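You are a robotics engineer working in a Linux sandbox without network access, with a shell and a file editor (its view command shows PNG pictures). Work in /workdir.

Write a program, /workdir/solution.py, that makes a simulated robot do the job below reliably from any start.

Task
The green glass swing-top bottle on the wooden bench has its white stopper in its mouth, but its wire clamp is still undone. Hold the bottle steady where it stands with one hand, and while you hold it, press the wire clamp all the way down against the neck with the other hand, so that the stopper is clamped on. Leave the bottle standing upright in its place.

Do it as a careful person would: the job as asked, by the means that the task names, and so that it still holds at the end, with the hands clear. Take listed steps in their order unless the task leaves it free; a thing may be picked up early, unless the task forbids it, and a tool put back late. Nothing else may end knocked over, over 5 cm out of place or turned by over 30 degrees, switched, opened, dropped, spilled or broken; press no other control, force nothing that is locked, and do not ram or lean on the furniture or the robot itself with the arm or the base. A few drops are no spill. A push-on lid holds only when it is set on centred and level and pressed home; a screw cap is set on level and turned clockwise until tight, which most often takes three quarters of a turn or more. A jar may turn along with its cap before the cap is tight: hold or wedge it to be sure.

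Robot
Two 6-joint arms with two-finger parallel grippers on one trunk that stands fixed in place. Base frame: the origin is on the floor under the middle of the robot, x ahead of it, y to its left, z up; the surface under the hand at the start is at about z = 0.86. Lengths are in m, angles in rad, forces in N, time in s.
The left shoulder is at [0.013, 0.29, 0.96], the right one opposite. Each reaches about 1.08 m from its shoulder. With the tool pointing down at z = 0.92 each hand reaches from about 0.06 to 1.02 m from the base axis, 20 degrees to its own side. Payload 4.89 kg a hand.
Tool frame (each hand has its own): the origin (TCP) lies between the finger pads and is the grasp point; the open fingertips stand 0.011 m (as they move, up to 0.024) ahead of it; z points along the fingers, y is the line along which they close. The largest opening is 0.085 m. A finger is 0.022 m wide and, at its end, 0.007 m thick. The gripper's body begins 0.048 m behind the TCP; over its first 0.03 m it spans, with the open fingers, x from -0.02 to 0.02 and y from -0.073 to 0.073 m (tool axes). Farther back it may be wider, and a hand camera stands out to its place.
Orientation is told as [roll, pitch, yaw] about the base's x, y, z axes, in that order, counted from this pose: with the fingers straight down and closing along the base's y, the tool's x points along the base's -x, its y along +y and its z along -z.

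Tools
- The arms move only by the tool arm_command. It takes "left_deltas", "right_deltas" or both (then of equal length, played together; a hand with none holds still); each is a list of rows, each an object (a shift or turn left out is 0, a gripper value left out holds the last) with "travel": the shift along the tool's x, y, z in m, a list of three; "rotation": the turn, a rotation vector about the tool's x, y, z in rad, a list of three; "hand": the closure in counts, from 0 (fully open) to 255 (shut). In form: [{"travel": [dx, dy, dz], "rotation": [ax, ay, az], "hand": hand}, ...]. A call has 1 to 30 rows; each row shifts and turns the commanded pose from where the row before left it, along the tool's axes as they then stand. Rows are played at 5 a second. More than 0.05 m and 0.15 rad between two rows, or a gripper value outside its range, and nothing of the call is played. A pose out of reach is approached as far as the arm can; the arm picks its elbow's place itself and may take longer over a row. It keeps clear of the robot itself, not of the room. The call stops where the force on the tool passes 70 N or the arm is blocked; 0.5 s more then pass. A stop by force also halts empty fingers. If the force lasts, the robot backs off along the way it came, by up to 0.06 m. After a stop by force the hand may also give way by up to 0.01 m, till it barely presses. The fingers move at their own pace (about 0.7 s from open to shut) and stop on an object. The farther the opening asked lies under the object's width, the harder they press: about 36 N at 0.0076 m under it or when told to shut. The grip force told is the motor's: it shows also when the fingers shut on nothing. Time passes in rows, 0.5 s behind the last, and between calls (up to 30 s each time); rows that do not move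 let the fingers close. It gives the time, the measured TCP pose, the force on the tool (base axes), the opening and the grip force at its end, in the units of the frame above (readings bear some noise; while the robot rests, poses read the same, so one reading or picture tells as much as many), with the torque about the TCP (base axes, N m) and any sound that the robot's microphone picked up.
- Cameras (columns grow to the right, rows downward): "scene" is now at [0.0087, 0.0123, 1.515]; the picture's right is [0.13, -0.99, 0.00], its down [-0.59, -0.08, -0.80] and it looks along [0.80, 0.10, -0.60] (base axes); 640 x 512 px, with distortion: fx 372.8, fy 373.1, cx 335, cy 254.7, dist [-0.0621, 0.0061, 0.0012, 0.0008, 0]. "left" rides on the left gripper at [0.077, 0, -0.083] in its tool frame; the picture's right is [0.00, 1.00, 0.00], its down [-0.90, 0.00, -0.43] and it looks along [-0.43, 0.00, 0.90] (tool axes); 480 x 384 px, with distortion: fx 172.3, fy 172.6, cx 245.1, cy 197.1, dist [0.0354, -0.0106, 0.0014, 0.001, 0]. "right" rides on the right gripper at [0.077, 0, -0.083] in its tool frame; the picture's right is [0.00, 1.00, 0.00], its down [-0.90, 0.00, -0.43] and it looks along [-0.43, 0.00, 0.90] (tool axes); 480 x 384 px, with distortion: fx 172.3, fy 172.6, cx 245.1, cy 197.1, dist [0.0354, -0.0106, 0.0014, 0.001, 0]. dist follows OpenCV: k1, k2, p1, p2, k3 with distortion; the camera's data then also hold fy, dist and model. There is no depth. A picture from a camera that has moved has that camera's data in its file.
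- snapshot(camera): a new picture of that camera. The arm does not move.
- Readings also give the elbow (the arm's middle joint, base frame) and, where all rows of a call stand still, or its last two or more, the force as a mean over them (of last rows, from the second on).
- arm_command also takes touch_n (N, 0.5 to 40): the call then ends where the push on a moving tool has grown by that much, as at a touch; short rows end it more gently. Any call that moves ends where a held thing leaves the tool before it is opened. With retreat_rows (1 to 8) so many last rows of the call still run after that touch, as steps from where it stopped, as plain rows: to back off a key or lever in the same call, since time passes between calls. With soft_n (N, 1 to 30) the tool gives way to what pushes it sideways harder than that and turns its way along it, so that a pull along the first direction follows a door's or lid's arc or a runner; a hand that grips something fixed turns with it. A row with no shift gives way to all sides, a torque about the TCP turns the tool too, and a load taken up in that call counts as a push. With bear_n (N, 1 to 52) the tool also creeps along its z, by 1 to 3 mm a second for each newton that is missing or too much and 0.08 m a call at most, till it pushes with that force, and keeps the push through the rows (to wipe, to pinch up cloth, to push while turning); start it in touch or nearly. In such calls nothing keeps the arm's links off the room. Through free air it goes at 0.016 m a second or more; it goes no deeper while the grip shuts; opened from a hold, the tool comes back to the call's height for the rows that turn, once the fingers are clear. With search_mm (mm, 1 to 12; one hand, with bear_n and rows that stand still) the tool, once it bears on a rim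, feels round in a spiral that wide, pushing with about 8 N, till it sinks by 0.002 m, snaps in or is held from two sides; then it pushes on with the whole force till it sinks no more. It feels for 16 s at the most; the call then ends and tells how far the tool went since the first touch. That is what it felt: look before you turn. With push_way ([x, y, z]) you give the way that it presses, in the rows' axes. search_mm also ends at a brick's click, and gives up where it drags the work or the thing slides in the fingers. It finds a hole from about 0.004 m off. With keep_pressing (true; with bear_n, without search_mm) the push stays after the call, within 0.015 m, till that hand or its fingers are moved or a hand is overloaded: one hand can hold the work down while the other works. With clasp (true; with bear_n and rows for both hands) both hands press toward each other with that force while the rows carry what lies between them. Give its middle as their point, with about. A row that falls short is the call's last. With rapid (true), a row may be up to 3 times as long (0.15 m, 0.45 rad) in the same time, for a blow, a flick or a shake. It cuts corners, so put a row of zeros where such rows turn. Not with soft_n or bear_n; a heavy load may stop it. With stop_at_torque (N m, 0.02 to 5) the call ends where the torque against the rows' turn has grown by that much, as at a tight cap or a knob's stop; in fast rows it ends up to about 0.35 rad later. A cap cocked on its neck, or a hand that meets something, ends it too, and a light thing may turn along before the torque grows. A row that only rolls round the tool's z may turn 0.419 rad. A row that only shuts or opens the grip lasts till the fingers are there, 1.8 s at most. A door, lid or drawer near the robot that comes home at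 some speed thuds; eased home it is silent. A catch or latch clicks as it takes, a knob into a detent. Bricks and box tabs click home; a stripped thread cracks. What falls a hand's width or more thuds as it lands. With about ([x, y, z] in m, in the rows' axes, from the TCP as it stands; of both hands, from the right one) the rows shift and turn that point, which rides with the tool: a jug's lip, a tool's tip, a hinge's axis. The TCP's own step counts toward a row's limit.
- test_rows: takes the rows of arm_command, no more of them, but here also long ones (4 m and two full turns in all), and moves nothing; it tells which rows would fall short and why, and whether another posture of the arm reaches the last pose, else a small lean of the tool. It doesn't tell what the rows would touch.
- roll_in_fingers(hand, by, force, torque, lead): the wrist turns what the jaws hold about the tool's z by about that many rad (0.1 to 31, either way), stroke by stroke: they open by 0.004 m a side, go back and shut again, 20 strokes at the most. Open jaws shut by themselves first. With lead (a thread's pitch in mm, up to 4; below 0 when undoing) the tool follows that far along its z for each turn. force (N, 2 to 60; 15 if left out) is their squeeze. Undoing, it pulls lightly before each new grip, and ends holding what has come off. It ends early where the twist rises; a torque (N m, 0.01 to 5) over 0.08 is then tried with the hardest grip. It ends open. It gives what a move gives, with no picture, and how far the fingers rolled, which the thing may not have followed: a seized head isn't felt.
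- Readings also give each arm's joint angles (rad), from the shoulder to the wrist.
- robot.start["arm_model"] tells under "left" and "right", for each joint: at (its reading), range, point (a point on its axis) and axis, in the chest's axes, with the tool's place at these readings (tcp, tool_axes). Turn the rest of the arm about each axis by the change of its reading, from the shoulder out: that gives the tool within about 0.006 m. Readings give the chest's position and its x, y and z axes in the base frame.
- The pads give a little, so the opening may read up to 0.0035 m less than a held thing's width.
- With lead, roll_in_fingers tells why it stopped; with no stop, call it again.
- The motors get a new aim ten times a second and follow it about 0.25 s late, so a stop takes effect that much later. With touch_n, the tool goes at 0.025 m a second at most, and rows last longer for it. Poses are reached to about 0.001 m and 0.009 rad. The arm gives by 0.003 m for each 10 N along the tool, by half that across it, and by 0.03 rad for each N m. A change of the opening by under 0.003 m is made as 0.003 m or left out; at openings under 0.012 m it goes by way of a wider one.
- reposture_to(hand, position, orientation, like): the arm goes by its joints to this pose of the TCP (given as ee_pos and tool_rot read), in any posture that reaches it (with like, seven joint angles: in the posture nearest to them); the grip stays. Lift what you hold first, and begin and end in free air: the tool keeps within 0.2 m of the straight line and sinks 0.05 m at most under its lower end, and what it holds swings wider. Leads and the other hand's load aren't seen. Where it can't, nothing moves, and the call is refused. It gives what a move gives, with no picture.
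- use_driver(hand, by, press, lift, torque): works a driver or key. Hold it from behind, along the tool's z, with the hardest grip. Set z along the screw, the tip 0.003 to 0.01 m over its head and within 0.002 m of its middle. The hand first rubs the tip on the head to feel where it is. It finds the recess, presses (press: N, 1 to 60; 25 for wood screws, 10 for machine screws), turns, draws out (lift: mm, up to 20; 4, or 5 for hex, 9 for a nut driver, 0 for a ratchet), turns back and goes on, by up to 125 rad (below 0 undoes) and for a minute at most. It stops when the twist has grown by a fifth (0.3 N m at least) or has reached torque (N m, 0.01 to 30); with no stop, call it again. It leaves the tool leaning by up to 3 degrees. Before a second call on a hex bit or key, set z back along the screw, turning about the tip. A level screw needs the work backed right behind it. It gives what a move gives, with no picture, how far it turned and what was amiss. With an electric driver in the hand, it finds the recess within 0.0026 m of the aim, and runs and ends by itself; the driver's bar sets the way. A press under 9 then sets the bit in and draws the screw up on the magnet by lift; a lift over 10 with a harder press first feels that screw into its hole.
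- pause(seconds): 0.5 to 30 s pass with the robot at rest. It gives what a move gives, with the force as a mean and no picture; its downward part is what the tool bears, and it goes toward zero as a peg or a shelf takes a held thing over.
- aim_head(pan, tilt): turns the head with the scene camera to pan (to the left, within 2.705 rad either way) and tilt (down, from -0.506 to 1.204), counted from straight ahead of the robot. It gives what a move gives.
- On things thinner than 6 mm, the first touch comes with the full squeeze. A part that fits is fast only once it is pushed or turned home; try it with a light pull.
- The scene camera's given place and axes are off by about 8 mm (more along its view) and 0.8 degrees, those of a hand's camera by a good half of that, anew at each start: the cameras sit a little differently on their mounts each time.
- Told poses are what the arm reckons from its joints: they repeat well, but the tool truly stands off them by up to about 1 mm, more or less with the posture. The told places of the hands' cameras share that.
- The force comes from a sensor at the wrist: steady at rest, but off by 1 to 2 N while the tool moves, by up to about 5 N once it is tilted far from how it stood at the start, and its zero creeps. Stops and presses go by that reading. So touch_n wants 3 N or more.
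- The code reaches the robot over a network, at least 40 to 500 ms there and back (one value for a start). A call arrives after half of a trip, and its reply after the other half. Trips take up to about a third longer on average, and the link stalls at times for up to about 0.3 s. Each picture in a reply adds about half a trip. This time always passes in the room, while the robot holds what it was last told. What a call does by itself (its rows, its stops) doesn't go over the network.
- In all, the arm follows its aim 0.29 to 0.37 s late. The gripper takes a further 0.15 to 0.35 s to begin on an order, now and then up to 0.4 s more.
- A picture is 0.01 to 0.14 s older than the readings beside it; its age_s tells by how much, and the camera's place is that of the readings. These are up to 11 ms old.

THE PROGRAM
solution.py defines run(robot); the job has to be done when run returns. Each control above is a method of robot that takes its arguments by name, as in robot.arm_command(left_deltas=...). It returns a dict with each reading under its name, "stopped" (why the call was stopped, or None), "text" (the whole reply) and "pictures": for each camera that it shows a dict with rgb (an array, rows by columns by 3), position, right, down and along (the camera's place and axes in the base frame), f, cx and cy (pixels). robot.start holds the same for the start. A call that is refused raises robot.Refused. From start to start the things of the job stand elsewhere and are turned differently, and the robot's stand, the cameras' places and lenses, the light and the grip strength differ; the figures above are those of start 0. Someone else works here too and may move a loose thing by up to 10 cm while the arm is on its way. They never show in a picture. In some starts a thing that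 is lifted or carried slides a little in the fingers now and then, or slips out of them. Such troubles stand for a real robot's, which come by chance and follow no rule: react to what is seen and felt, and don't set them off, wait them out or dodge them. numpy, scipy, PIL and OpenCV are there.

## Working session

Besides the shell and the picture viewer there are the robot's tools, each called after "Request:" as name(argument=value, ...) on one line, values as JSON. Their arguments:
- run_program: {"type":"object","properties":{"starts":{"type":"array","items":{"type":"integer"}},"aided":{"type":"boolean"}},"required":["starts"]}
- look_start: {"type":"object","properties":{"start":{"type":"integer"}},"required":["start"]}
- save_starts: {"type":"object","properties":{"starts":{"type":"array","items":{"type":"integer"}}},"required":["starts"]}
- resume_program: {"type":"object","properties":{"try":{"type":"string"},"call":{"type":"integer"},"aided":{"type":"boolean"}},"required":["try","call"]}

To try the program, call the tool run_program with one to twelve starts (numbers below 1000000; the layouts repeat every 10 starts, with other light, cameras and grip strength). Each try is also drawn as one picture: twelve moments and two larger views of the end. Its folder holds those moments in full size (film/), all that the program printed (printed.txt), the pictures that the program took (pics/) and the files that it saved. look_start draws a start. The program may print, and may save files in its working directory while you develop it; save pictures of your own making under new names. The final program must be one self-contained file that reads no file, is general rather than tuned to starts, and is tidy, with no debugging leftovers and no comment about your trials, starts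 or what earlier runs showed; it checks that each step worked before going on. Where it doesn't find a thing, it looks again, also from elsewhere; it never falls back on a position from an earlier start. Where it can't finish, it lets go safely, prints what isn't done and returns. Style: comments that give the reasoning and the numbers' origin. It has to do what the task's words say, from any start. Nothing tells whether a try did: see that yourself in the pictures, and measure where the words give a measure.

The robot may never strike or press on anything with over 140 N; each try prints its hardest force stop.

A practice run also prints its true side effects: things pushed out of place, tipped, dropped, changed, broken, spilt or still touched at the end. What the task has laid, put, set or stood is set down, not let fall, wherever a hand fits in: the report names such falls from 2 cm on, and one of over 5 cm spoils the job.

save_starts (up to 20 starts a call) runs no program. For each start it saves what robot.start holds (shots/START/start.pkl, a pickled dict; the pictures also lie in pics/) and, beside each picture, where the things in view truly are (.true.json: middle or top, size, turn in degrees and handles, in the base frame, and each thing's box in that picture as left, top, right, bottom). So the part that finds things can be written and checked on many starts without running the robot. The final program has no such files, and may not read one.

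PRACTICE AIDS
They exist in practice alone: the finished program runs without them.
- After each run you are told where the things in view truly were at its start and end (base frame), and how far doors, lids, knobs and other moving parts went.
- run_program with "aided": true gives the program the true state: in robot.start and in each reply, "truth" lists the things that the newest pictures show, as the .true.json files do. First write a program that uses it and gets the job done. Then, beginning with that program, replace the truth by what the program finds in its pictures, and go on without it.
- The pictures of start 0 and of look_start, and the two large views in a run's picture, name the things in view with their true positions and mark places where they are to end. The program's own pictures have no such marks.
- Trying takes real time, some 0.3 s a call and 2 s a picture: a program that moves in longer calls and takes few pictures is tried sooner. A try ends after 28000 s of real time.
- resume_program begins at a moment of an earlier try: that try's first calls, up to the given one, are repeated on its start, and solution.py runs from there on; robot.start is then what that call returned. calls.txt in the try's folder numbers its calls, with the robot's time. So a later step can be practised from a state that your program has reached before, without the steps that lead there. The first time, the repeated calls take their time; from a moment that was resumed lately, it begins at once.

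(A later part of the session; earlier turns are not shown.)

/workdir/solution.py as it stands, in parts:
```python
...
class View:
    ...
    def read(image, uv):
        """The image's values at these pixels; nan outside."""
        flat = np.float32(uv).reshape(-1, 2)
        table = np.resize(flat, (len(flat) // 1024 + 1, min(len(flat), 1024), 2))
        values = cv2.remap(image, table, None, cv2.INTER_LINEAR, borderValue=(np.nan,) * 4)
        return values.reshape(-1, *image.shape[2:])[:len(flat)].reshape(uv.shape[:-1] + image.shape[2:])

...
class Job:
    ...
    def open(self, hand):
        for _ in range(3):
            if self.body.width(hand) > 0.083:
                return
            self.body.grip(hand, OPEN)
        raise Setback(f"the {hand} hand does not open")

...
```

Request:
run_program(starts=[40,41,42,43,44,45,46,47,48,49], aided=false)

```text
start 40: the program ran to its end; ended at 89 s after 40 calls; force stops 0; side effects: none; picture: runs/015_start40/film.png
truly, at the start (base frame, m): swing-top bottle middle [0.663, -0.019, 0.99], turned -156.0 degrees; bottle wire bail middle [0.673, -0.041, 1.107], turned to 80.0 degrees (shut 0.0, open 80.0); bottle capper lever middle [0.667, -0.3, 1.315], turned to 0.0 degrees (shut 0.0, open 73.0); bottle stopper middle [0.663, -0.019, 1.128], turned to 0.0 degrees (shut 0.0, open 115.0); tomato mill crank middle [0.588, 0.196, 0.962], turned to 0.0 degrees (shut 0.0, open 360.0); crown cap middle [0.342, -0.16, 0.863], turned 169.0 degrees; crown cap middle [0.324, -0.115, 0.863], turned 117.0 degrees; crown cap middle [0.35, -0.07, 0.863], turned 140.0 degrees
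truly, at the end (base frame, m): swing-top bottle middle [0.663, -0.02, 0.99], turned -156.0 degrees; bottle wire bail middle [0.671, -0.037, 1.07], turned to -0.0 degrees (shut 0.0, open 80.0); bottle capper lever middle [0.667, -0.3, 1.315], turned to 0.0 degrees (shut 0.0, open 73.0)
truly, parts that move: bottle wire bail turns from 0 (shut) to 80 (open) degrees: 80 at the start, -0 to 80 on the way, -0 at the end; bottle capper lever turns from 0 (shut) to 73 (open) degrees: 0 at the start, 0 to 0 on the way, 0 at the end; bottle stopper turns from 0 (shut) to 115 (open) degrees: 0 at the start, 0 to 0 on the way, 0 at the end; tomato mill crank turns from 0 (shut) to 360 (open) degrees: 0 at the start, 0 to 0 on the way, 0 at the end; radio tuning knob turns from 0 (shut) to 270 (open) degrees: 0 at the start, 0 to 0 on the way, 0 at the end; radio volume knob turns from 0 (shut) to 270 (open) degrees: 0 at the start, 0 to 0 on the way, 0 at the end; first bench drawer slides from 0 (shut) to 328 (open) mm: 0 at the start, 0 to 0 on the way, 0 at the end; second bench drawer slides from 0 (shut) to 328 (open) mm: 0 at the start, 0 to 0 on the way, 0 at the end
Done: the clamp is home and the bottle stands in its place.

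start 41: the program ran to its end; ended at 89 s after 42 calls; force stops 0; side effects: none; picture: runs/015_start41/film.png
truly, at the start (base frame, m): swing-top bottle middle [0.747, -0.007, 0.99], turned 85.0 degrees; bottle wire bail middle [0.722, -0.005, 1.107], turned to 80.0 degrees (shut 0.0, open 80.0); tomato mill crank middle [0.588, 0.196, 0.962], turned to 0.0 degrees (shut 0.0, open 360.0); bottle capper lever middle [0.666, -0.3, 1.315], turned to 0.0 degrees (shut 0.0, open 73.0); bottle stopper middle [0.747, -0.007, 1.128], turned to 0.0 degrees (shut 0.0, open 115.0); crown cap middle [0.59, -0.07, 0.863], turned 140.0 degrees
truly, at the end (base frame, m): swing-top bottle middle [0.747, -0.007, 0.99], turned 86.0 degrees; bottle wire bail middle [0.727, -0.005, 1.07], turned to -0.0 degrees (shut 0.0, open 80.0); bottle capper lever middle [0.666, -0.3, 1.315], turned to 0.0 degrees (shut 0.0, open 73.0)
truly, parts that move: bottle wire bail turns from 0 (shut) to 80 (open) degrees: 80 at the start, -0 to 80 on the way, -0 at the end; tomato mill crank turns from 0 (shut) to 360 (open) degrees: 0 at the start, 0 to 0 on the way, 0 at the end; bottle capper lever turns from 0 (shut) to 73 (open) degrees: 0 at the start, 0 to 0 on the way, 0 at the end; bottle stopper turns from 0 (shut) to 115 (open) degrees: 0 at the start, 0 to 0.1 on the way, 0.1 at the end; radio tuning knob turns from 0 (shut) to 270 (open) degrees: 0 at the start, 0 to 0 on the way, 0 at the end; radio volume knob turns from 0 (shut) to 270 (open) degrees: 0 at the start, 0 to 0 on the way, 0 at the end; second bench drawer slides from 0 (shut) to 328 (open) mm: 0 at the start, 0 to 0 on the way, 0 at the end
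Done: the clamp is home and the bottle stands in its place.

start 42: the program ran to its end; ended at 89 s after 41 calls; force stops 0; side effects: none; picture: runs/015_start42/film.png
truly, at the start (base frame, m): swing-top bottle middle [0.517, 0.034, 0.99], turned 145.0 degrees; bottle wire bail middle [0.503, 0.014, 1.107], turned to 80.0 degrees (shut 0.0, open 80.0); bottle stopper middle [0.517, 0.034, 1.128], turned to 0.0 degrees (shut 0.0, open 115.0); bottle capper lever middle [0.716, -0.3, 1.315], turned to 0.0 degrees (shut 0.0, open 73.0); crown cap middle [0.408, -0.115, 0.863], turned 117.0 degrees; crown cap middle [0.426, -0.16, 0.863], turned 169.0 degrees; crown cap middle [0.434, -0.07, 0.863], turned 140.0 degrees; tomato mill crank middle [0.638, 0.196, 0.962], turned to 0.0 degrees (shut 0.0, open 360.0)
truly, at the end (base frame, m): swing-top bottle middle [0.517, 0.034, 0.99], turned 145.0 degrees; bottle wire bail middle [0.505, 0.018, 1.07], turned to -0.0 degrees (shut 0.0, open 80.0); bottle capper lever middle [0.716, -0.3, 1.315], turned to 0.0 degrees (shut 0.0, open 73.0); bottle stopper middle [0.517, 0.034, 1.128], turned to 0.0 degrees (shut 0.0, open 115.0)
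truly, parts that move: bottle wire bail turns from 0 (shut) to 80 (open) degrees: 80 at the start, -0 to 80 on the way, -0 at the end; bottle stopper turns from 0 (shut) to 115 (open) degrees: 0 at the start, 0 to 0 on the way, 0 at the end; bottle capper lever turns from 0 (shut) to 73 (open) degrees: 0 at the start, 0 to 0 on the way, 0 at the end; tomato mill crank turns from 0 (shut) to 360 (open) degrees: 0 at the start, 0 to 0 on the way, 0 at the end; first bench drawer slides from 0 (shut) to 328 (open) mm: 0 at the start, 0 to 0 on the way, 0 at the end; second bench drawer slides from 0 (shut) to 328 (open) mm: 0 at the start, 0 to 0 on the way, 0 at the end
Done: the clamp is home and the bottle stands in its place.

start 43: the program ran to its end; ended at 89 s after 38 calls; force stops 0; side effects: none; picture: runs/015_start43/film.png
truly, at the start (base frame, m): swing-top bottle middle [0.682, -0.01, 0.99], turned 50.0 degrees; bottle wire bail middle [0.663, 0.006, 1.107], turned to 80.0 degrees (shut 0.0, open 80.0); bottle capper lever middle [0.666, -0.35, 1.315], turned to 0.0 degrees (shut 0.0, open 73.0); bottle stopper middle [0.682, -0.01, 1.128], turned to 0.0 degrees (shut 0.0, open 115.0); tomato mill crank middle [0.588, 0.146, 0.962], turned to 0.0 degrees (shut 0.0, open 360.0); crown cap middle [0.414, -0.125, 0.863], turned 117.0 degrees
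truly, at the end (base frame, m): swing-top bottle middle [0.682, -0.01, 0.99], turned 50.0 degrees; bottle wire bail middle [0.667, 0.002, 1.07], turned to -0.0 degrees (shut 0.0, open 80.0); bottle capper lever middle [0.666, -0.35, 1.315], turned to 0.0 degrees (shut 0.0, open 73.0)
truly, parts that move: bottle wire bail turns from 0 (shut) to 80 (open) degrees: 80 at the start, -0 to 80 on the way, -0 at the end; bottle capper lever turns from 0 (shut) to 73 (open) degrees: 0 at the start, 0 to 0 on the way, 0 at the end; bottle stopper turns from 0 (shut) to 115 (open) degrees: 0 at the start, 0 to 0.1 on the way, 0.1 at the end; tomato mill crank turns from 0 (shut) to 360 (open) degrees: 0 at the start, 0 to 0 on the way, 0 at the end; radio tuning knob turns from 0 (shut) to 270 (open) degrees: 0 at the start, 0 to 0 on the way, 0 at the end; radio volume knob turns from 0 (shut) to 270 (open) degrees: 0 at the start, 0 to 0 on the way, 0 at the end; second bench drawer slides from 0 (shut) to 328 (open) mm: 0 at the start, 0 to 0 on the way, 0 at the end; first bench drawer slides from 0 (shut) to 328 (open) mm: 0 at the start, 0 to 0 on the way, 0 at the end
Done: the clamp is home and the bottle stands in its place.

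start 44: the program ran to its end; ended at 84 s after 41 calls; force stops 0; side effects: none; picture: runs/015_start44/film.png
truly, at the start (base frame, m): swing-top bottle middle [0.663, -0.07, 0.99], turned 114.0 degrees; bottle stopper middle [0.663, -0.07, 1.128], turned to 0.0 degrees (shut 0.0, open 115.0); tomato mill crank middle [0.588, 0.146, 0.962], turned to 0.0 degrees (shut 0.0, open 360.0); bottle capper lever middle [0.666, -0.35, 1.315], turned to 0.0 degrees (shut 0.0, open 73.0)
truly, at the end (base frame, m): swing-top bottle middle [0.664, -0.071, 0.99], turned 113.0 degrees; bottle wire bail middle [0.646, -0.079, 1.07], turned to -0.0 degrees (shut 0.0, open 80.0); bottle capper lever middle [0.666, -0.35, 1.315], turned to 0.0 degrees (shut 0.0, open 73.0)
truly, parts that move: bottle stopper turns from 0 (shut) to 115 (open) degrees: 0 at the start, 0 to 0 on the way, 0 at the end; tomato mill crank turns from 0 (shut) to 360 (open) degrees: 0 at the start, 0 to 0 on the way, 0 at the end; bottle capper lever turns from 0 (shut) to 73 (open) degrees: 0 at the start, 0 to 0 on the way, 0 at the end; radio tuning knob turns from 0 (shut) to 270 (open) degrees: 0 at the start, 0 to 0 on the way, 0 at the end; radio volume knob turns from 0 (shut) to 270 (open) degrees: 0 at the start, 0 to 0 on the way, 0 at the end; bottle wire bail turns from 0 (shut) to 80 (open) degrees: 80 at the start, -0 to 80 on the way, -0 at the end; first bench drawer slides from 0 (shut) to 328 (open) mm: 0 at the start, 0 to 0 on the way, 0 at the end; second bench drawer slides from 0 (shut) to 328 (open) mm: 0 at the start, 0 to 0 on the way, 0 at the end
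Done: the clamp is home and the bottle stands in its place.

start 45: the program ran to its end; ended at 83 s after 38 calls; force stops 0; side effects: none; picture: runs/015_start45/film.png
truly, at the start (base frame, m): swing-top bottle middle [0.703, 0.101, 0.99], turned 64.0 degrees; bottle wire bail middle [0.681, 0.112, 1.107], turned to 80.0 degrees (shut 0.0, open 80.0); bottle capper lever middle [0.667, -0.25, 1.315], turned to 0.0 degrees (shut 0.0, open 73.0); bottle stopper middle [0.703, 0.101, 1.128], turned to 0.0 degrees (shut 0.0, open 115.0); tomato mill crank middle [0.588, 0.246, 0.962], turned to 0.0 degrees (shut 0.0, open 360.0); crown cap middle [0.578, -0.11, 0.863], turned 169.0 degrees; crown cap middle [0.56, -0.065, 0.863], turned 117.0 degrees; crown cap middle [0.586, -0.02, 0.863], turned 140.0 degrees
truly, at the end (base frame, m): swing-top bottle middle [0.703, 0.101, 0.99], turned 64.0 degrees; bottle wire bail middle [0.685, 0.11, 1.07], turned to -0.0 degrees (shut 0.0, open 80.0); bottle capper lever middle [0.667, -0.25, 1.315], turned to 0.0 degrees (shut 0.0, open 73.0)
truly, parts that move: bottle wire bail turns from 0 (shut) to 80 (open) degrees: 80 at the start, -0 to 80 on the way, -0 at the end; bottle capper lever turns from 0 (shut) to 73 (open) degrees: 0 at the start, 0 to 0 on the way, 0 at the end; bottle stopper turns from 0 (shut) to 115 (open) degrees: 0 at the start, 0 to 0 on the way, 0 at the end; tomato mill crank turns from 0 (shut) to 360 (open) degrees: 0 at the start, 0 to 0 on the way, 0 at the end; radio tuning knob turns from 0 (shut) to 270 (open) degrees: 0 at the start, 0 to 0 on the way, 0 at the end; radio volume knob turns from 0 (shut) to 270 (open) degrees: 0 at the start, 0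 to 0 on the way, 0 at the end; second bench drawer slides from 0 (shut) to 328 (open) mm: 0 at the start, 0 to 0 on the way, 0 at the end; first bench drawer slides from 0 (shut) to 328 (open) mm: 0 at the start, 0 to 0 on the way, 0 at the end
Done: the clamp is home and the bottle stands in its place.

start 46: the program ran to its end; ended at 84 s after 41 calls; force stops 0; side effects: none; picture: runs/015_start46/film.png
truly, at the start (base frame, m): swing-top bottle middle [0.529, 0.125, 0.99], turned 149.0 degrees; bottle wire bail middle [0.516, 0.104, 1.107], turned to 80.0 degrees (shut 0.0, open 80.0); bottle stopper middle [0.529, 0.125, 1.128], turned to 0.0 degrees (shut 0.0, open 115.0); tomato mill crank middle [0.588, 0.196, 0.962], turned to 0.0 degrees (shut 0.0, open 360.0); bottle capper lever middle [0.666, -0.3, 1.315], turned to 0.0 degrees (shut 0.0, open 73.0); crown cap middle [0.547, -0.115, 0.863], turned 117.0 degrees; crown cap middle [0.573, -0.07, 0.863], turned 140.0 degrees
truly, at the end (base frame, m): swing-top bottle middle [0.529, 0.126, 0.99], turned 149.0 degrees; bottle wire bail middle [0.519, 0.109, 1.07], turned to -0.0 degrees (shut 0.0, open 80.0); bottle stopper middle [0.529, 0.126, 1.128], turned to 0.1 degrees (shut 0.0, open 115.0); bottle capper lever middle [0.666, -0.3, 1.315], turned to 0.0 degrees (shut 0.0, open 73.0)
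truly, parts that move: bottle wire bail turns from 0 (shut) to 80 (open) degrees: 80 at the start, -0 to 80 on the way, -0 at the end; bottle stopper turns from 0 (shut) to 115 (open) degrees: 0 at the start, 0 to 0.1 on the way, 0.1 at the end; tomato mill crank turns from 0 (shut) to 360 (open) degrees: 0 at the start, 0 to 0 on the way, 0 at the end; bottle capper lever turns from 0 (shut) to 73 (open) degrees: 0 at the start, 0 to 0 on the way, 0 at the end; radio tuning knob turns from 0 (shut) to 270 (open) degrees: 0 at the start, 0 to 0 on the way, 0 at the end; radio volume knob turns from 0 (shut) to 270 (open) degrees: 0 at the start, 0 to 0 on the way, 0 at the end; first bench drawer slides from 0 (shut) to 328 (open) mm: 0 at the start, 0 to 0 on the way, 0 at the end
Done: the clamp is home and the bottle stands in its place.

start 47: the program ran to its end; ended at 82 s after 39 calls; force stops 0; side effects: none; picture: runs/015_start47/film.png
truly, at the start (base frame, m): swing-top bottle middle [0.756, 0.104, 0.99], turned 126.0 degrees; bottle wire bail middle [0.736, 0.09, 1.107], turned to 80.0 degrees (shut 0.0, open 80.0); tomato mill crank middle [0.638, 0.196, 0.962], turned to 0.0 degrees (shut 0.0, open 360.0); bottle stopper middle [0.756, 0.104, 1.128], turned to 0.0 degrees (shut 0.0, open 115.0); crown cap middle [0.395, -0.115, 0.863], turned 117.0 degrees; crown cap middle [0.421, -0.07, 0.863], turned 140.0 degrees; crown cap middle [0.413, -0.16, 0.863], turned 169.0 degrees; bottle capper lever middle [0.717, -0.3, 1.315], turned to 0.0 degrees (shut 0.0, open 73.0)
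truly, at the end (base frame, m): swing-top bottle middle [0.756, 0.105, 0.99], turned 128.0 degrees; bottle wire bail middle [0.741, 0.093, 1.07], turned to -0.0 degrees (shut 0.0, open 80.0); bottle capper lever middle [0.717, -0.3, 1.315], turned to 0.0 degrees (shut 0.0, open 73.0)
truly, parts that move: bottle wire bail turns from 0 (shut) to 80 (open) degrees: 80 at the start, -0 to 80 on the way, -0 at the end; tomato mill crank turns from 0 (shut) to 360 (open) degrees: 0 at the start, 0 to 0 on the way, 0 at the end; bottle stopper turns from 0 (shut) to 115 (open) degrees: 0 at the start, 0 to 0 on the way, 0 at the end; bottle capper lever turns from 0 (shut) to 73 (open) degrees: 0 at the start, 0 to 0 on the way, 0 at the end; radio tuning knob turns from 0 (shut) to 270 (open) degrees: 0 at the start, 0 to 0 on the way, 0 at the end; radio volume knob turns from 0 (shut) to 270 (open) degrees: 0 at the start, 0 to 0 on the way, 0 at the end; second bench drawer slides from 0 (shut) to 328 (open) mm: 0 at the start, 0 to 0 on the way, 0 at the end; first bench drawer slides from 0 (shut) to 328 (open) mm: 0 at the start, 0 to 0 on the way, 0 at the end
Done: the clamp is home and the bottle stands in its place.

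start 48: the program ran to its end; ended at 88 s after 42 calls; force stops 0; side effects: none; picture: runs/015_start48/film.png
truly, at the start (base frame, m): swing-top bottle middle [0.479, -0.062, 0.99], turned -176.0 degrees; bottle wire bail middle [0.481, -0.087, 1.107], turned to 80.0 degrees (shut 0.0, open 80.0); bottle stopper middle [0.479, -0.062, 1.128], turned to 0.0 degrees (shut 0.0, open 115.0); bottle capper lever middle [0.616, -0.35, 1.315], turned to 0.0 degrees (shut 0.0, open 73.0); tomato mill crank middle [0.538, 0.146, 0.962], turned to 0.0 degrees (shut 0.0, open 360.0); crown cap middle [0.39, -0.075, 0.863], turned 140.0 degrees; crown cap middle [0.364, -0.12, 0.863], turned 117.0 degrees; crown cap middle [0.382, -0.165, 0.863], turned 169.0 degrees
truly, at the end (base frame, m): swing-top bottle middle [0.479, -0.062, 0.99], turned -176.0 degrees; bottle wire bail middle [0.481, -0.081, 1.07], turned to -0.0 degrees (shut 0.0, open 80.0); bottle capper lever middle [0.616, -0.35, 1.315], turned to 0.0 degrees (shut 0.0, open 73.0); bottle stopper middle [0.479, -0.062, 1.128], turned to 0.1 degrees (shut 0.0, open 115.0)
truly, parts that move: bottle wire bail turns from 0 (shut) to 80 (open) degrees: 80 at the start, -0 to 80 on the way, -0 at the end; bottle stopper turns from 0 (shut) to 115 (open) degrees: 0 at the start, 0 to 0.1 on the way, 0.1 at the end; bottle capper lever turns from 0 (shut) to 73 (open) degrees: 0 at the start, 0 to 0 on the way, 0 at the end; tomato mill crank turns from 0 (shut) to 360 (open) degrees: 0 at the start, 0 to 0 on the way, 0 at the end; first bench drawer slides from 0 (shut) to 328 (open) mm: 0 at the start, 0 to 0 on the way, 0 at the end; second bench drawer slides from 0 (shut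) to 328 (open) mm: 0 at the start, 0 to 0 on the way, 0 at the end
Done: the clamp is home and the bottle stands in its place.

start 49: the program ran to its end; ended at 93 s after 41 calls; force stops 0; side effects: none; picture: runs/015_start49/film.png
truly, at the start (base frame, m): swing-top bottle middle [0.677, 0.089, 0.99], turned 30.0 degrees; bottle wire bail middle [0.664, 0.11, 1.107], turned to 80.0 degrees (shut 0.0, open 80.0); bottle stopper middle [0.677, 0.089, 1.128], turned to 0.0 degrees (shut 0.0, open 115.0); bottle capper lever middle [0.666, -0.35, 1.315], turned to 0.0 degrees (shut 0.0, open 73.0); tomato mill crank middle [0.588, 0.146, 0.962], turned to 0.0 degrees (shut 0.0, open 360.0)
truly, at the end (base frame, m): swing-top bottle middle [0.678, 0.089, 0.99], turned 29.0 degrees; bottle wire bail middle [0.669, 0.106, 1.07], turned to -0.0 degrees (shut 0.0, open 80.0); bottle capper lever middle [0.666, -0.35, 1.315], turned to 0.0 degrees (shut 0.0, open 73.0)
truly, parts that move: bottle wire bail turns from 0 (shut) to 80 (open) degrees: 80 at the start, -0 to 80 on the way, -0 at the end; bottle stopper turns from 0 (shut) to 115 (open) degrees: 0 at the start, 0 to 0.1 on the way, 0.1 at the end; bottle capper lever turns from 0 (shut) to 73 (open) degrees: 0 at the start, 0 to 0 on the way, 0 at the end; tomato mill crank turns from 0 (shut) to 360 (open) degrees: 0 at the start, 0 to 0 on the way, 0 at the end; radio tuning knob turns from 0 (shut) to 270 (open) degrees: 0 at the start, 0 to 0 on the way, 0 at the end; radio volume knob turns from 0 (shut) to 270 (open) degrees: 0 at the start, 0 to 0 on the way, 0 at the end; first bench drawer slides from 0 (shut) to 328 (open) mm: 0 at the start, 0 to 0 on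 the way, 0 at the end
Done: the clamp is home and the bottle stands in its place.
```

View /workdir/runs/015_start40/film.png

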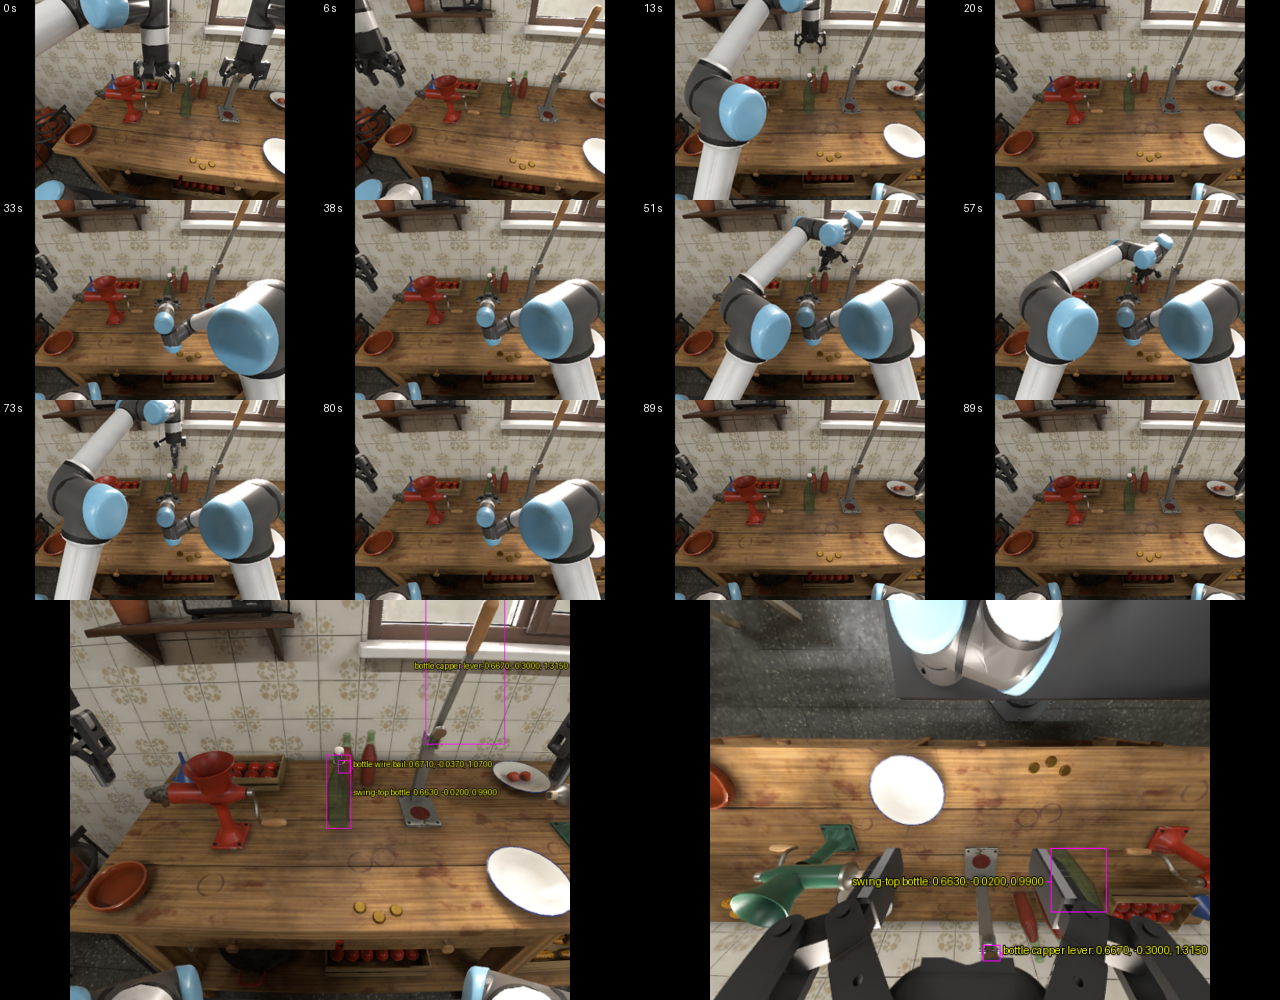

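View /workdir/runs/015_start47/film.png

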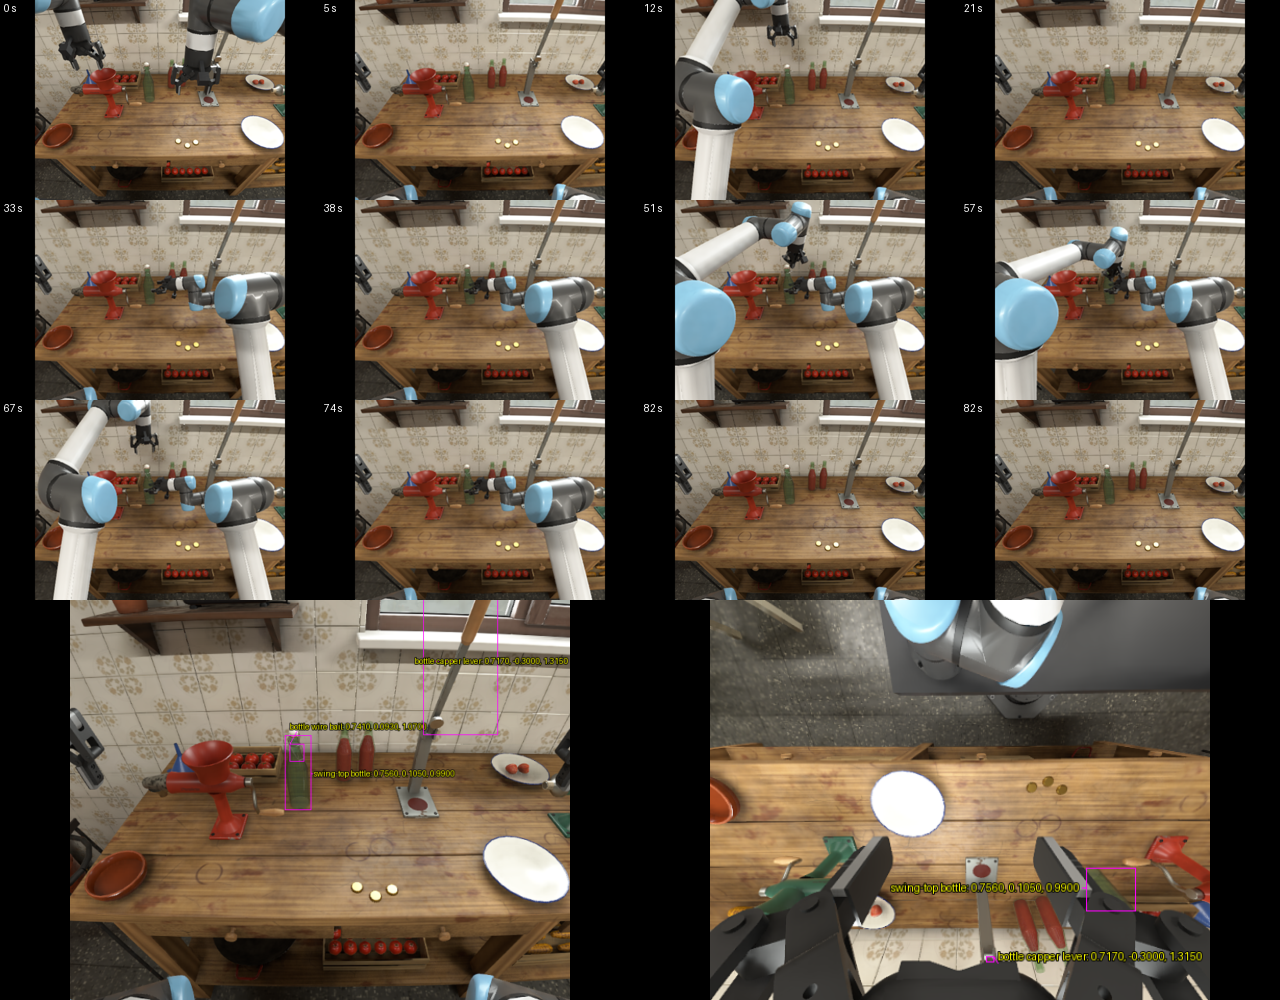

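Request:
run_program(starts=[1230,4561,7892,10113,23454,56785,89016,123457,456788,789019], aided=false)

```text
start 1230: the program ran to its end; ended at 95 s after 40 calls; force stops 0; side effects: none; picture: runs/016_start1230/film.png
truly, at the start (base frame, m): swing-top bottle middle [0.663, -0.019, 0.99], turned -156.0 degrees; bottle wire bail middle [0.673, -0.042, 1.107], turned to 80.0 degrees (shut 0.0, open 80.0); bottle stopper middle [0.663, -0.019, 1.128], turned to 0.0 degrees (shut 0.0, open 115.0); bottle capper lever middle [0.666, -0.3, 1.315], turned to 0.0 degrees (shut 0.0, open 73.0); tomato mill crank middle [0.588, 0.196, 0.962], turned to 0.0 degrees (shut 0.0, open 360.0); crown cap middle [0.35, -0.07, 0.863], turned 140.0 degrees
truly, at the end (base frame, m): swing-top bottle middle [0.663, -0.02, 0.99], turned -156.0 degrees; bottle wire bail middle [0.671, -0.038, 1.07], turned to -0.0 degrees (shut 0.0, open 80.0); bottle capper lever middle [0.666, -0.3, 1.315], turned to 0.0 degrees (shut 0.0, open 73.0)
truly, parts that move: bottle wire bail turns from 0 (shut) to 80 (open) degrees: 80 at the start, -0 to 80 on the way, -0 at the end; bottle stopper turns from 0 (shut) to 115 (open) degrees: 0 at the start, 0 to 0 on the way, 0 at the end; bottle capper lever turns from 0 (shut) to 73 (open) degrees: 0 at the start, 0 to 0 on the way, 0 at the end; tomato mill crank turns from 0 (shut) to 360 (open) degrees: 0 at the start, 0 to 0 on the way, 0 at the end; radio tuning knob turns from 0 (shut) to 270 (open) degrees: 0 at the start, 0 to 0 on the way, 0 at the end; radio volume knob turns from 0 (shut) to 270 (open) degrees: 0 at the start, 0 to 0 on the way, 0 at the end; first bench drawer slides from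 0 (shut) to 328 (open) mm: 0 at the start, 0 to 0 on the way, 0 at the end; second bench drawer slides from 0 (shut) to 328 (open) mm: 0 at the start, 0 to 0 on the way, 0 at the end
Done: the clamp is home and the bottle stands in its place.

start 4561: the program ran to its end; ended at 90 s after 40 calls; force stops 0; side effects: none; picture: runs/016_start4561/film.png
truly, at the start (base frame, m): swing-top bottle middle [0.747, -0.007, 0.99], turned 85.0 degrees; bottle wire bail middle [0.722, -0.005, 1.107], turned to 80.0 degrees (shut 0.0, open 80.0); tomato mill crank middle [0.588, 0.196, 0.962], turned to 0.0 degrees (shut 0.0, open 360.0); bottle capper lever middle [0.666, -0.3, 1.315], turned to 0.0 degrees (shut 0.0, open 73.0); bottle stopper middle [0.747, -0.007, 1.128], turned to 0.0 degrees (shut 0.0, open 115.0)
truly, at the end (base frame, m): swing-top bottle middle [0.747, -0.007, 0.99], turned 84.0 degrees; bottle wire bail middle [0.728, -0.006, 1.07], turned to -0.0 degrees (shut 0.0, open 80.0); bottle capper lever middle [0.666, -0.3, 1.315], turned to 0.0 degrees (shut 0.0, open 73.0)
truly, parts that move: bottle wire bail turns from 0 (shut) to 80 (open) degrees: 80 at the start, -0 to 80 on the way, -0 at the end; tomato mill crank turns from 0 (shut) to 360 (open) degrees: 0 at the start, 0 to 0 on the way, 0 at the end; bottle capper lever turns from 0 (shut) to 73 (open) degrees: 0 at the start, 0 to 0 on the way, 0 at the end; bottle stopper turns from 0 (shut) to 115 (open) degrees: 0 at the start, 0 to 0 on the way, 0 at the end; radio tuning knob turns from 0 (shut) to 270 (open) degrees: 0 at the start, 0 to 0 on the way, 0 at the end; radio volume knob turns from 0 (shut) to 270 (open) degrees: 0 at the start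, 0 to 0 on the way, 0 at the end; second bench drawer slides from 0 (shut) to 328 (open) mm: 0 at the start, 0 to 0 on the way, 0 at the end
Done: the clamp is home and the bottle stands in its place.

start 7892: the program ran to its end; ended at 79 s after 42 calls; force stops 0; side effects: none; picture: runs/016_start7892/film.png
truly, at the start (base frame, m): swing-top bottle middle [0.517, 0.034, 0.99], turned 145.0 degrees; bottle wire bail middle [0.503, 0.014, 1.107], turned to 80.0 degrees (shut 0.0, open 80.0); bottle stopper middle [0.517, 0.034, 1.128], turned to 0.0 degrees (shut 0.0, open 115.0); bottle capper lever middle [0.716, -0.3, 1.315], turned to 0.0 degrees (shut 0.0, open 73.0); tomato mill crank middle [0.638, 0.196, 0.962], turned to 0.0 degrees (shut 0.0, open 360.0); crown cap middle [0.408, -0.115, 0.863], turned 117.0 degrees; crown cap middle [0.426, -0.16, 0.863], turned 169.0 degrees
truly, at the end (base frame, m): swing-top bottle middle [0.517, 0.034, 0.99], turned 147.0 degrees; bottle wire bail middle [0.507, 0.018, 1.07], turned to -0.0 degrees (shut 0.0, open 80.0); bottle capper lever middle [0.716, -0.3, 1.315], turned to 0.0 degrees (shut 0.0, open 73.0); bottle stopper middle [0.517, 0.034, 1.128], turned to 0.1 degrees (shut 0.0, open 115.0)
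truly, parts that move: bottle wire bail turns from 0 (shut) to 80 (open) degrees: 80 at the start, 0 to 80 on the way, -0 at the end; bottle stopper turns from 0 (shut) to 115 (open) degrees: 0 at the start, 0 to 0.1 on the way, 0.1 at the end; bottle capper lever turns from 0 (shut) to 73 (open) degrees: 0 at the start, 0 to 0 on the way, 0 at the end; tomato mill crank turns from 0 (shut) to 360 (open) degrees: 0 at the start, 0 to 0 on the way, 0 at the end; first bench drawer slides from 0 (shut) to 328 (open) mm: 0 at the start, 0 to 0 on the way, 0 at the end; second bench drawer slides from 0 (shut) to 328 (open) mm: 0 at the start, 0 to 0 on the way, 0 at the end
Done: the clamp is home and the bottle stands in its place.

start 10113: the program ran to its end; ended at 78 s after 37 calls; force stops 0; side effects: none; picture: runs/016_start10113/film.png
truly, at the start (base frame, m): swing-top bottle middle [0.682, -0.01, 0.99], turned 50.0 degrees; bottle wire bail middle [0.663, 0.006, 1.107], turned to 80.0 degrees (shut 0.0, open 80.0); bottle capper lever middle [0.666, -0.35, 1.315], turned to 0.0 degrees (shut 0.0, open 73.0); bottle stopper middle [0.682, -0.01, 1.128], turned to 0.0 degrees (shut 0.0, open 115.0); tomato mill crank middle [0.588, 0.146, 0.962], turned to 0.0 degrees (shut 0.0, open 360.0); crown cap middle [0.414, -0.125, 0.863], turned 117.0 degrees
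truly, at the end (base frame, m): swing-top bottle middle [0.681, -0.009, 0.99], turned 51.0 degrees; bottle wire bail middle [0.666, 0.003, 1.07], turned to -0.0 degrees (shut 0.0, open 80.0); bottle capper lever middle [0.666, -0.35, 1.315], turned to 0.0 degrees (shut 0.0, open 73.0)
truly, parts that move: bottle wire bail turns from 0 (shut) to 80 (open) degrees: 80 at the start, -0 to 80 on the way, -0 at the end; bottle capper lever turns from 0 (shut) to 73 (open) degrees: 0 at the start, 0 to 0 on the way, 0 at the end; bottle stopper turns from 0 (shut) to 115 (open) degrees: 0 at the start, 0 to 0 on the way, 0 at the end; tomato mill crank turns from 0 (shut) to 360 (open) degrees: 0 at the start, 0 to 0 on the way, 0 at the end; radio tuning knob turns from 0 (shut) to 270 (open) degrees: 0 at the start, 0 to 0 on the way, 0 at the end; radio volume knob turns from 0 (shut) to 270 (open) degrees: 0 at the start, 0 to 0 on the way, 0 at the end; second bench drawer slides from 0 (shut) to 328 (open) mm: 0 at the start, 0 to 0 on the way, 0 at the end; first bench drawer slides from 0 (shut) to 328 (open) mm: 0 at the start, 0 to 0 on the way, 0 at the end
Done: the clamp is home and the bottle stands in its place.

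start 23454: the program ran to its end; ended at 87 s after 41 calls; force stops 0; side effects: none; picture: runs/016_start23454/film.png
truly, at the start (base frame, m): swing-top bottle middle [0.663, -0.07, 0.99], turned 114.0 degrees; bottle wire bail middle [0.64, -0.08, 1.107], turned to 80.0 degrees (shut 0.0, open 80.0); bottle capper lever middle [0.666, -0.35, 1.315], turned to 0.0 degrees (shut 0.0, open 73.0); bottle stopper middle [0.663, -0.07, 1.128], turned to 0.0 degrees (shut 0.0, open 115.0); tomato mill crank middle [0.588, 0.146, 0.962], turned to 0.0 degrees (shut 0.0, open 360.0); crown cap middle [0.474, -0.21, 0.863], turned 169.0 degrees; crown cap middle [0.456, -0.165, 0.863], turned 117.0 degrees
truly, at the end (base frame, m): swing-top bottle middle [0.662, -0.069, 0.99], turned 118.0 degrees; bottle wire bail middle [0.644, -0.078, 1.07], turned to -0.0 degrees (shut 0.0, open 80.0); bottle capper lever middle [0.666, -0.35, 1.315], turned to 0.0 degrees (shut 0.0, open 73.0)
truly, parts that move: bottle wire bail turns from 0 (shut) to 80 (open) degrees: 80 at the start, -0 to 80 on the way, -0 at the end; bottle capper lever turns from 0 (shut) to 73 (open) degrees: 0 at the start, 0 to 0 on the way, 0 at the end; bottle stopper turns from 0 (shut) to 115 (open) degrees: 0 at the start, 0 to 0.1 on the way, 0.1 at the end; tomato mill crank turns from 0 (shut) to 360 (open) degrees: 0 at the start, 0 to 0 on the way, 0 at the end; radio tuning knob turns from 0 (shut) to 270 (open) degrees: 0 at the start, 0 to 0 on the way, 0 at the end; radio volume knob turns from 0 (shut) to 270 (open) degrees: 0 at the start, 0 to 0 on the way, 0 at the end; second bench drawer slides from 0 (shut) to 328 (open) mm: 0 at the start, 0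 to 0 on the way, 0 at the end; first bench drawer slides from 0 (shut) to 328 (open) mm: 0 at the start, 0 to 0 on the way, 0 at the end
Done: the clamp is home and the bottle stands in its place.

start 56785: the program ran to its end; ended at 91 s after 40 calls; force stops 0; side effects: none; picture: runs/016_start56785/film.png
truly, at the start (base frame, m): swing-top bottle middle [0.703, 0.101, 0.99], turned 64.0 degrees; bottle wire bail middle [0.681, 0.112, 1.107], turned to 80.0 degrees (shut 0.0, open 80.0); tomato mill crank middle [0.588, 0.246, 0.962], turned to 0.0 degrees (shut 0.0, open 360.0); bottle capper lever middle [0.666, -0.25, 1.315], turned to 0.0 degrees (shut 0.0, open 73.0); bottle stopper middle [0.703, 0.101, 1.128], turned to 0.0 degrees (shut 0.0, open 115.0); crown cap middle [0.56, -0.065, 0.863], turned 117.0 degrees; crown cap middle [0.578, -0.11, 0.863], turned 169.0 degrees; crown cap middle [0.586, -0.02, 0.863], turned 140.0 degrees
truly, at the end (base frame, m): swing-top bottle middle [0.703, 0.101, 0.99], turned 63.0 degrees; bottle wire bail middle [0.686, 0.11, 1.07], turned to -0.0 degrees (shut 0.0, open 80.0); bottle capper lever middle [0.666, -0.25, 1.315], turned to 0.0 degrees (shut 0.0, open 73.0)
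truly, parts that move: bottle wire bail turns from 0 (shut) to 80 (open) degrees: 80 at the start, -0 to 80 on the way, -0 at the end; tomato mill crank turns from 0 (shut) to 360 (open) degrees: 0 at the start, 0 to 0 on the way, 0 at the end; bottle capper lever turns from 0 (shut) to 73 (open) degrees: 0 at the start, 0 to 0 on the way, 0 at the end; bottle stopper turns from 0 (shut) to 115 (open) degrees: 0 at the start, 0 to 0.1 on the way, 0.1 at the end; radio tuning knob turns from 0 (shut) to 270 (open) degrees: 0 at the start, 0 to 0 on the way, 0 at the end; radio volume knob turns from 0 (shut) to 270 (open) degrees: 0 at the start, 0 to 0 on the way, 0 at the end; second bench drawer slides from 0 (shut) to 328 (open) mm: 0 at the start, 0 to 0 on the way, 0 at the end; first bench drawer slides from 0 (shut) to 328 (open) mm: 0 at the start, 0 to 0 on the way, 0 at the end
Done: the clamp is home and the bottle stands in its place.

start 89016: the program ran to its end; ended at 78 s after 41 calls; force stops 0; side effects: none; picture: runs/016_start89016/film.png
truly, at the start (base frame, m): swing-top bottle middle [0.529, 0.125, 0.99], turned 149.0 degrees; bottle wire bail middle [0.516, 0.104, 1.107], turned to 80.0 degrees (shut 0.0, open 80.0); bottle stopper middle [0.529, 0.125, 1.128], turned to 0.0 degrees (shut 0.0, open 115.0); bottle capper lever middle [0.666, -0.3, 1.315], turned to 0.0 degrees (shut 0.0, open 73.0); tomato mill crank middle [0.588, 0.196, 0.962], turned to 0.0 degrees (shut 0.0, open 360.0)
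truly, at the end (base frame, m): swing-top bottle middle [0.529, 0.125, 0.99], turned 149.0 degrees; bottle wire bail middle [0.519, 0.108, 1.07], turned to -0.0 degrees (shut 0.0, open 80.0); bottle stopper middle [0.529, 0.125, 1.128], turned to 0.0 degrees (shut 0.0, open 115.0); bottle capper lever middle [0.666, -0.3, 1.315], turned to 0.0 degrees (shut 0.0, open 73.0)
truly, parts that move: bottle wire bail turns from 0 (shut) to 80 (open) degrees: 80 at the start, -0 to 80 on the way, -0 at the end; bottle stopper turns from 0 (shut) to 115 (open) degrees: 0 at the start, 0 to 0 on the way, 0 at the end; bottle capper lever turns from 0 (shut) to 73 (open) degrees: 0 at the start, 0 to 0 on the way, 0 at the end; tomato mill crank turns from 0 (shut) to 360 (open) degrees: 0 at the start, 0 to 0 on the way, 0 at the end; radio tuning knob turns from 0 (shut) to 270 (open) degrees: 0 at the start, 0 to 0 on the way, 0 at the end; first bench drawer slides from 0 (shut) to 328 (open) mm: 0 at the start, 0 to 0 on the way, 0 at the end
Done: the clamp is home and the bottle stands in its place.

start 123457: the program ran to its end; ended at 95 s after 41 calls; force stops 0; side effects: none; picture: runs/016_start123457/film.png
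truly, at the start (base frame, m): swing-top bottle middle [0.756, 0.104, 0.99], turned 126.0 degrees; bottle wire bail middle [0.736, 0.09, 1.107], turned to 80.0 degrees (shut 0.0, open 80.0); tomato mill crank middle [0.638, 0.196, 0.962], turned to 0.0 degrees (shut 0.0, open 360.0); bottle stopper middle [0.756, 0.104, 1.128], turned to 0.0 degrees (shut 0.0, open 115.0); bottle capper lever middle [0.716, -0.3, 1.315], turned to 0.0 degrees (shut 0.0, open 73.0); crown cap middle [0.395, -0.115, 0.863], turned 117.0 degrees; crown cap middle [0.413, -0.16, 0.863], turned 169.0 degrees
truly, at the end (base frame, m): swing-top bottle middle [0.756, 0.104, 0.99], turned 127.0 degrees; bottle wire bail middle [0.741, 0.092, 1.07], turned to -0.0 degrees (shut 0.0, open 80.0); bottle capper lever middle [0.716, -0.3, 1.315], turned to 0.0 degrees (shut 0.0, open 73.0)
truly, parts that move: bottle wire bail turns from 0 (shut) to 80 (open) degrees: 80 at the start, -0 to 80 on the way, -0 at the end; tomato mill crank turns from 0 (shut) to 360 (open) degrees: 0 at the start, 0 to 0 on the way, 0 at the end; bottle stopper turns from 0 (shut) to 115 (open) degrees: 0 at the start, 0 to 0.1 on the way, 0.1 at the end; bottle capper lever turns from 0 (shut) to 73 (open) degrees: 0 at the start, 0 to 0 on the way, 0 at the end; radio tuning knob turns from 0 (shut) to 270 (open) degrees: 0 at the start, 0 to 0 on the way, 0 at the end; radio volume knob turns from 0 (shut) to 270 (open) degrees: 0 at the start, 0 to 0 on the way, 0 at the end; second bench drawer slides from 0 (shut) to 328 (open) mm: 0 at the start, 0 to 0 on the way, 0 at the end; first bench drawer slides from 0 (shut) to 328 (open) mm: 0 at the start, 0 to 0 on the way, 0 at the end
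Done: the clamp is home and the bottle stands in its place.

start 456788: the program ran to its end; ended at 81 s after 41 calls; force stops 0; side effects: none; picture: runs/016_start456788/film.png
truly, at the start (base frame, m): swing-top bottle middle [0.479, -0.062, 0.99], turned -176.0 degrees; bottle wire bail middle [0.481, -0.087, 1.107], turned to 80.0 degrees (shut 0.0, open 80.0); bottle stopper middle [0.479, -0.062, 1.128], turned to 0.0 degrees (shut 0.0, open 115.0); tomato mill crank middle [0.538, 0.146, 0.962], turned to 0.0 degrees (shut 0.0, open 360.0); bottle capper lever middle [0.616, -0.35, 1.315], turned to 0.0 degrees (shut 0.0, open 73.0); crown cap middle [0.39, -0.075, 0.863], turned 140.0 degrees; crown cap middle [0.364, -0.12, 0.863], turned 117.0 degrees; crown cap middle [0.382, -0.165, 0.863], turned 169.0 degrees
truly, at the end (base frame, m): swing-top bottle middle [0.478, -0.062, 0.99], turned -177.0 degrees; bottle wire bail middle [0.479, -0.082, 1.07], turned to -0.0 degrees (shut 0.0, open 80.0); bottle capper lever middle [0.616, -0.35, 1.315], turned to 0.0 degrees (shut 0.0, open 73.0); bottle stopper middle [0.478, -0.062, 1.128], turned to 0.1 degrees (shut 0.0, open 115.0)
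truly, parts that move: bottle wire bail turns from 0 (shut) to 80 (open) degrees: 80 at the start, -0 to 80 on the way, -0 at the end; bottle stopper turns from 0 (shut) to 115 (open) degrees: 0 at the start, 0 to 0.1 on the way, 0.1 at the end; tomato mill crank turns from 0 (shut) to 360 (open) degrees: 0 at the start, 0 to 0 on the way, 0 at the end; bottle capper lever turns from 0 (shut) to 73 (open) degrees: 0 at the start, 0 to 0 on the way, 0 at the end; first bench drawer slides from 0 (shut) to 328 (open) mm: 0 at the start, 0 to 0 on the way, 0 at the end; second bench drawer slides from 0 (shut) to 328 (open) mm: 0 at the start, 0 to 0 on the way, 0 at the end
Done: the clamp is home and the bottle stands in its place.

start 789019: the program ran to its end; ended at 89 s after 42 calls; force stops 0; side effects: none; picture: runs/016_start789019/film.png
truly, at the start (base frame, m): swing-top bottle middle [0.677, 0.089, 0.99], turned 30.0 degrees; bottle wire bail middle [0.664, 0.111, 1.107], turned to 80.0 degrees (shut 0.0, open 80.0); bottle stopper middle [0.677, 0.089, 1.128], turned to 0.0 degrees (shut 0.0, open 115.0); bottle capper lever middle [0.667, -0.35, 1.315], turned to 0.0 degrees (shut 0.0, open 73.0); tomato mill crank middle [0.588, 0.146, 0.962], turned to 0.0 degrees (shut 0.0, open 360.0); crown cap middle [0.577, -0.165, 0.863], turned 117.0 degrees; crown cap middle [0.603, -0.12, 0.863], turned 140.0 degrees; crown cap middle [0.595, -0.21, 0.863], turned 169.0 degrees
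truly, at the end (base frame, m): swing-top bottle middle [0.678, 0.089, 0.99], turned 28.0 degrees; bottle wire bail middle [0.669, 0.106, 1.07], turned to -0.0 degrees (shut 0.0, open 80.0); bottle capper lever middle [0.667, -0.35, 1.315], turned to 0.0 degrees (shut 0.0, open 73.0)
truly, parts that move: bottle wire bail turns from 0 (shut) to 80 (open) degrees: 80 at the start, -0 to 80 on the way, -0 at the end; bottle stopper turns from 0 (shut) to 115 (open) degrees: 0 at the start, 0 to 0.1 on the way, 0.1 at the end; bottle capper lever turns from 0 (shut) to 73 (open) degrees: 0 at the start, 0 to 0 on the way, 0 at the end; tomato mill crank turns from 0 (shut) to 360 (open) degrees: 0 at the start, 0 to 0 on the way, 0 at the end; radio tuning knob turns from 0 (shut) to 270 (open) degrees: 0 at the start, 0 to 0 on the way, 0 at the end; radio volume knob turns from 0 (shut) to 270 (open) degrees: 0 at the start, 0 to 0 on the way, 0 at the end; first bench drawer slides from 0 (shut) to 328 (open) mm: 0 at the start, 0 to 0 on the way, 0 at the end
Done: the clamp is home and the bottle stands in its place.
```

```bash
cd /workdir && md5sum solution.py final_candidate_1.py.txt && python3 -c "import ast;ast.parse(open('solution.py').read());print('parses')" && grep -cE "truth|pickle|imwrite" solution.py; for d in runs/015_* runs/016_*; do cat $d/printed.txt; done | sort | uniq -c
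```

```text
fe51e3a342fcb0bf65d0a2b269408d69  solution.py
fe51e3a342fcb0bf65d0a2b269408d69  final_candidate_1.py.txt
parses
0
     20 Done: the clamp is home and the bottle stands in its place.
```

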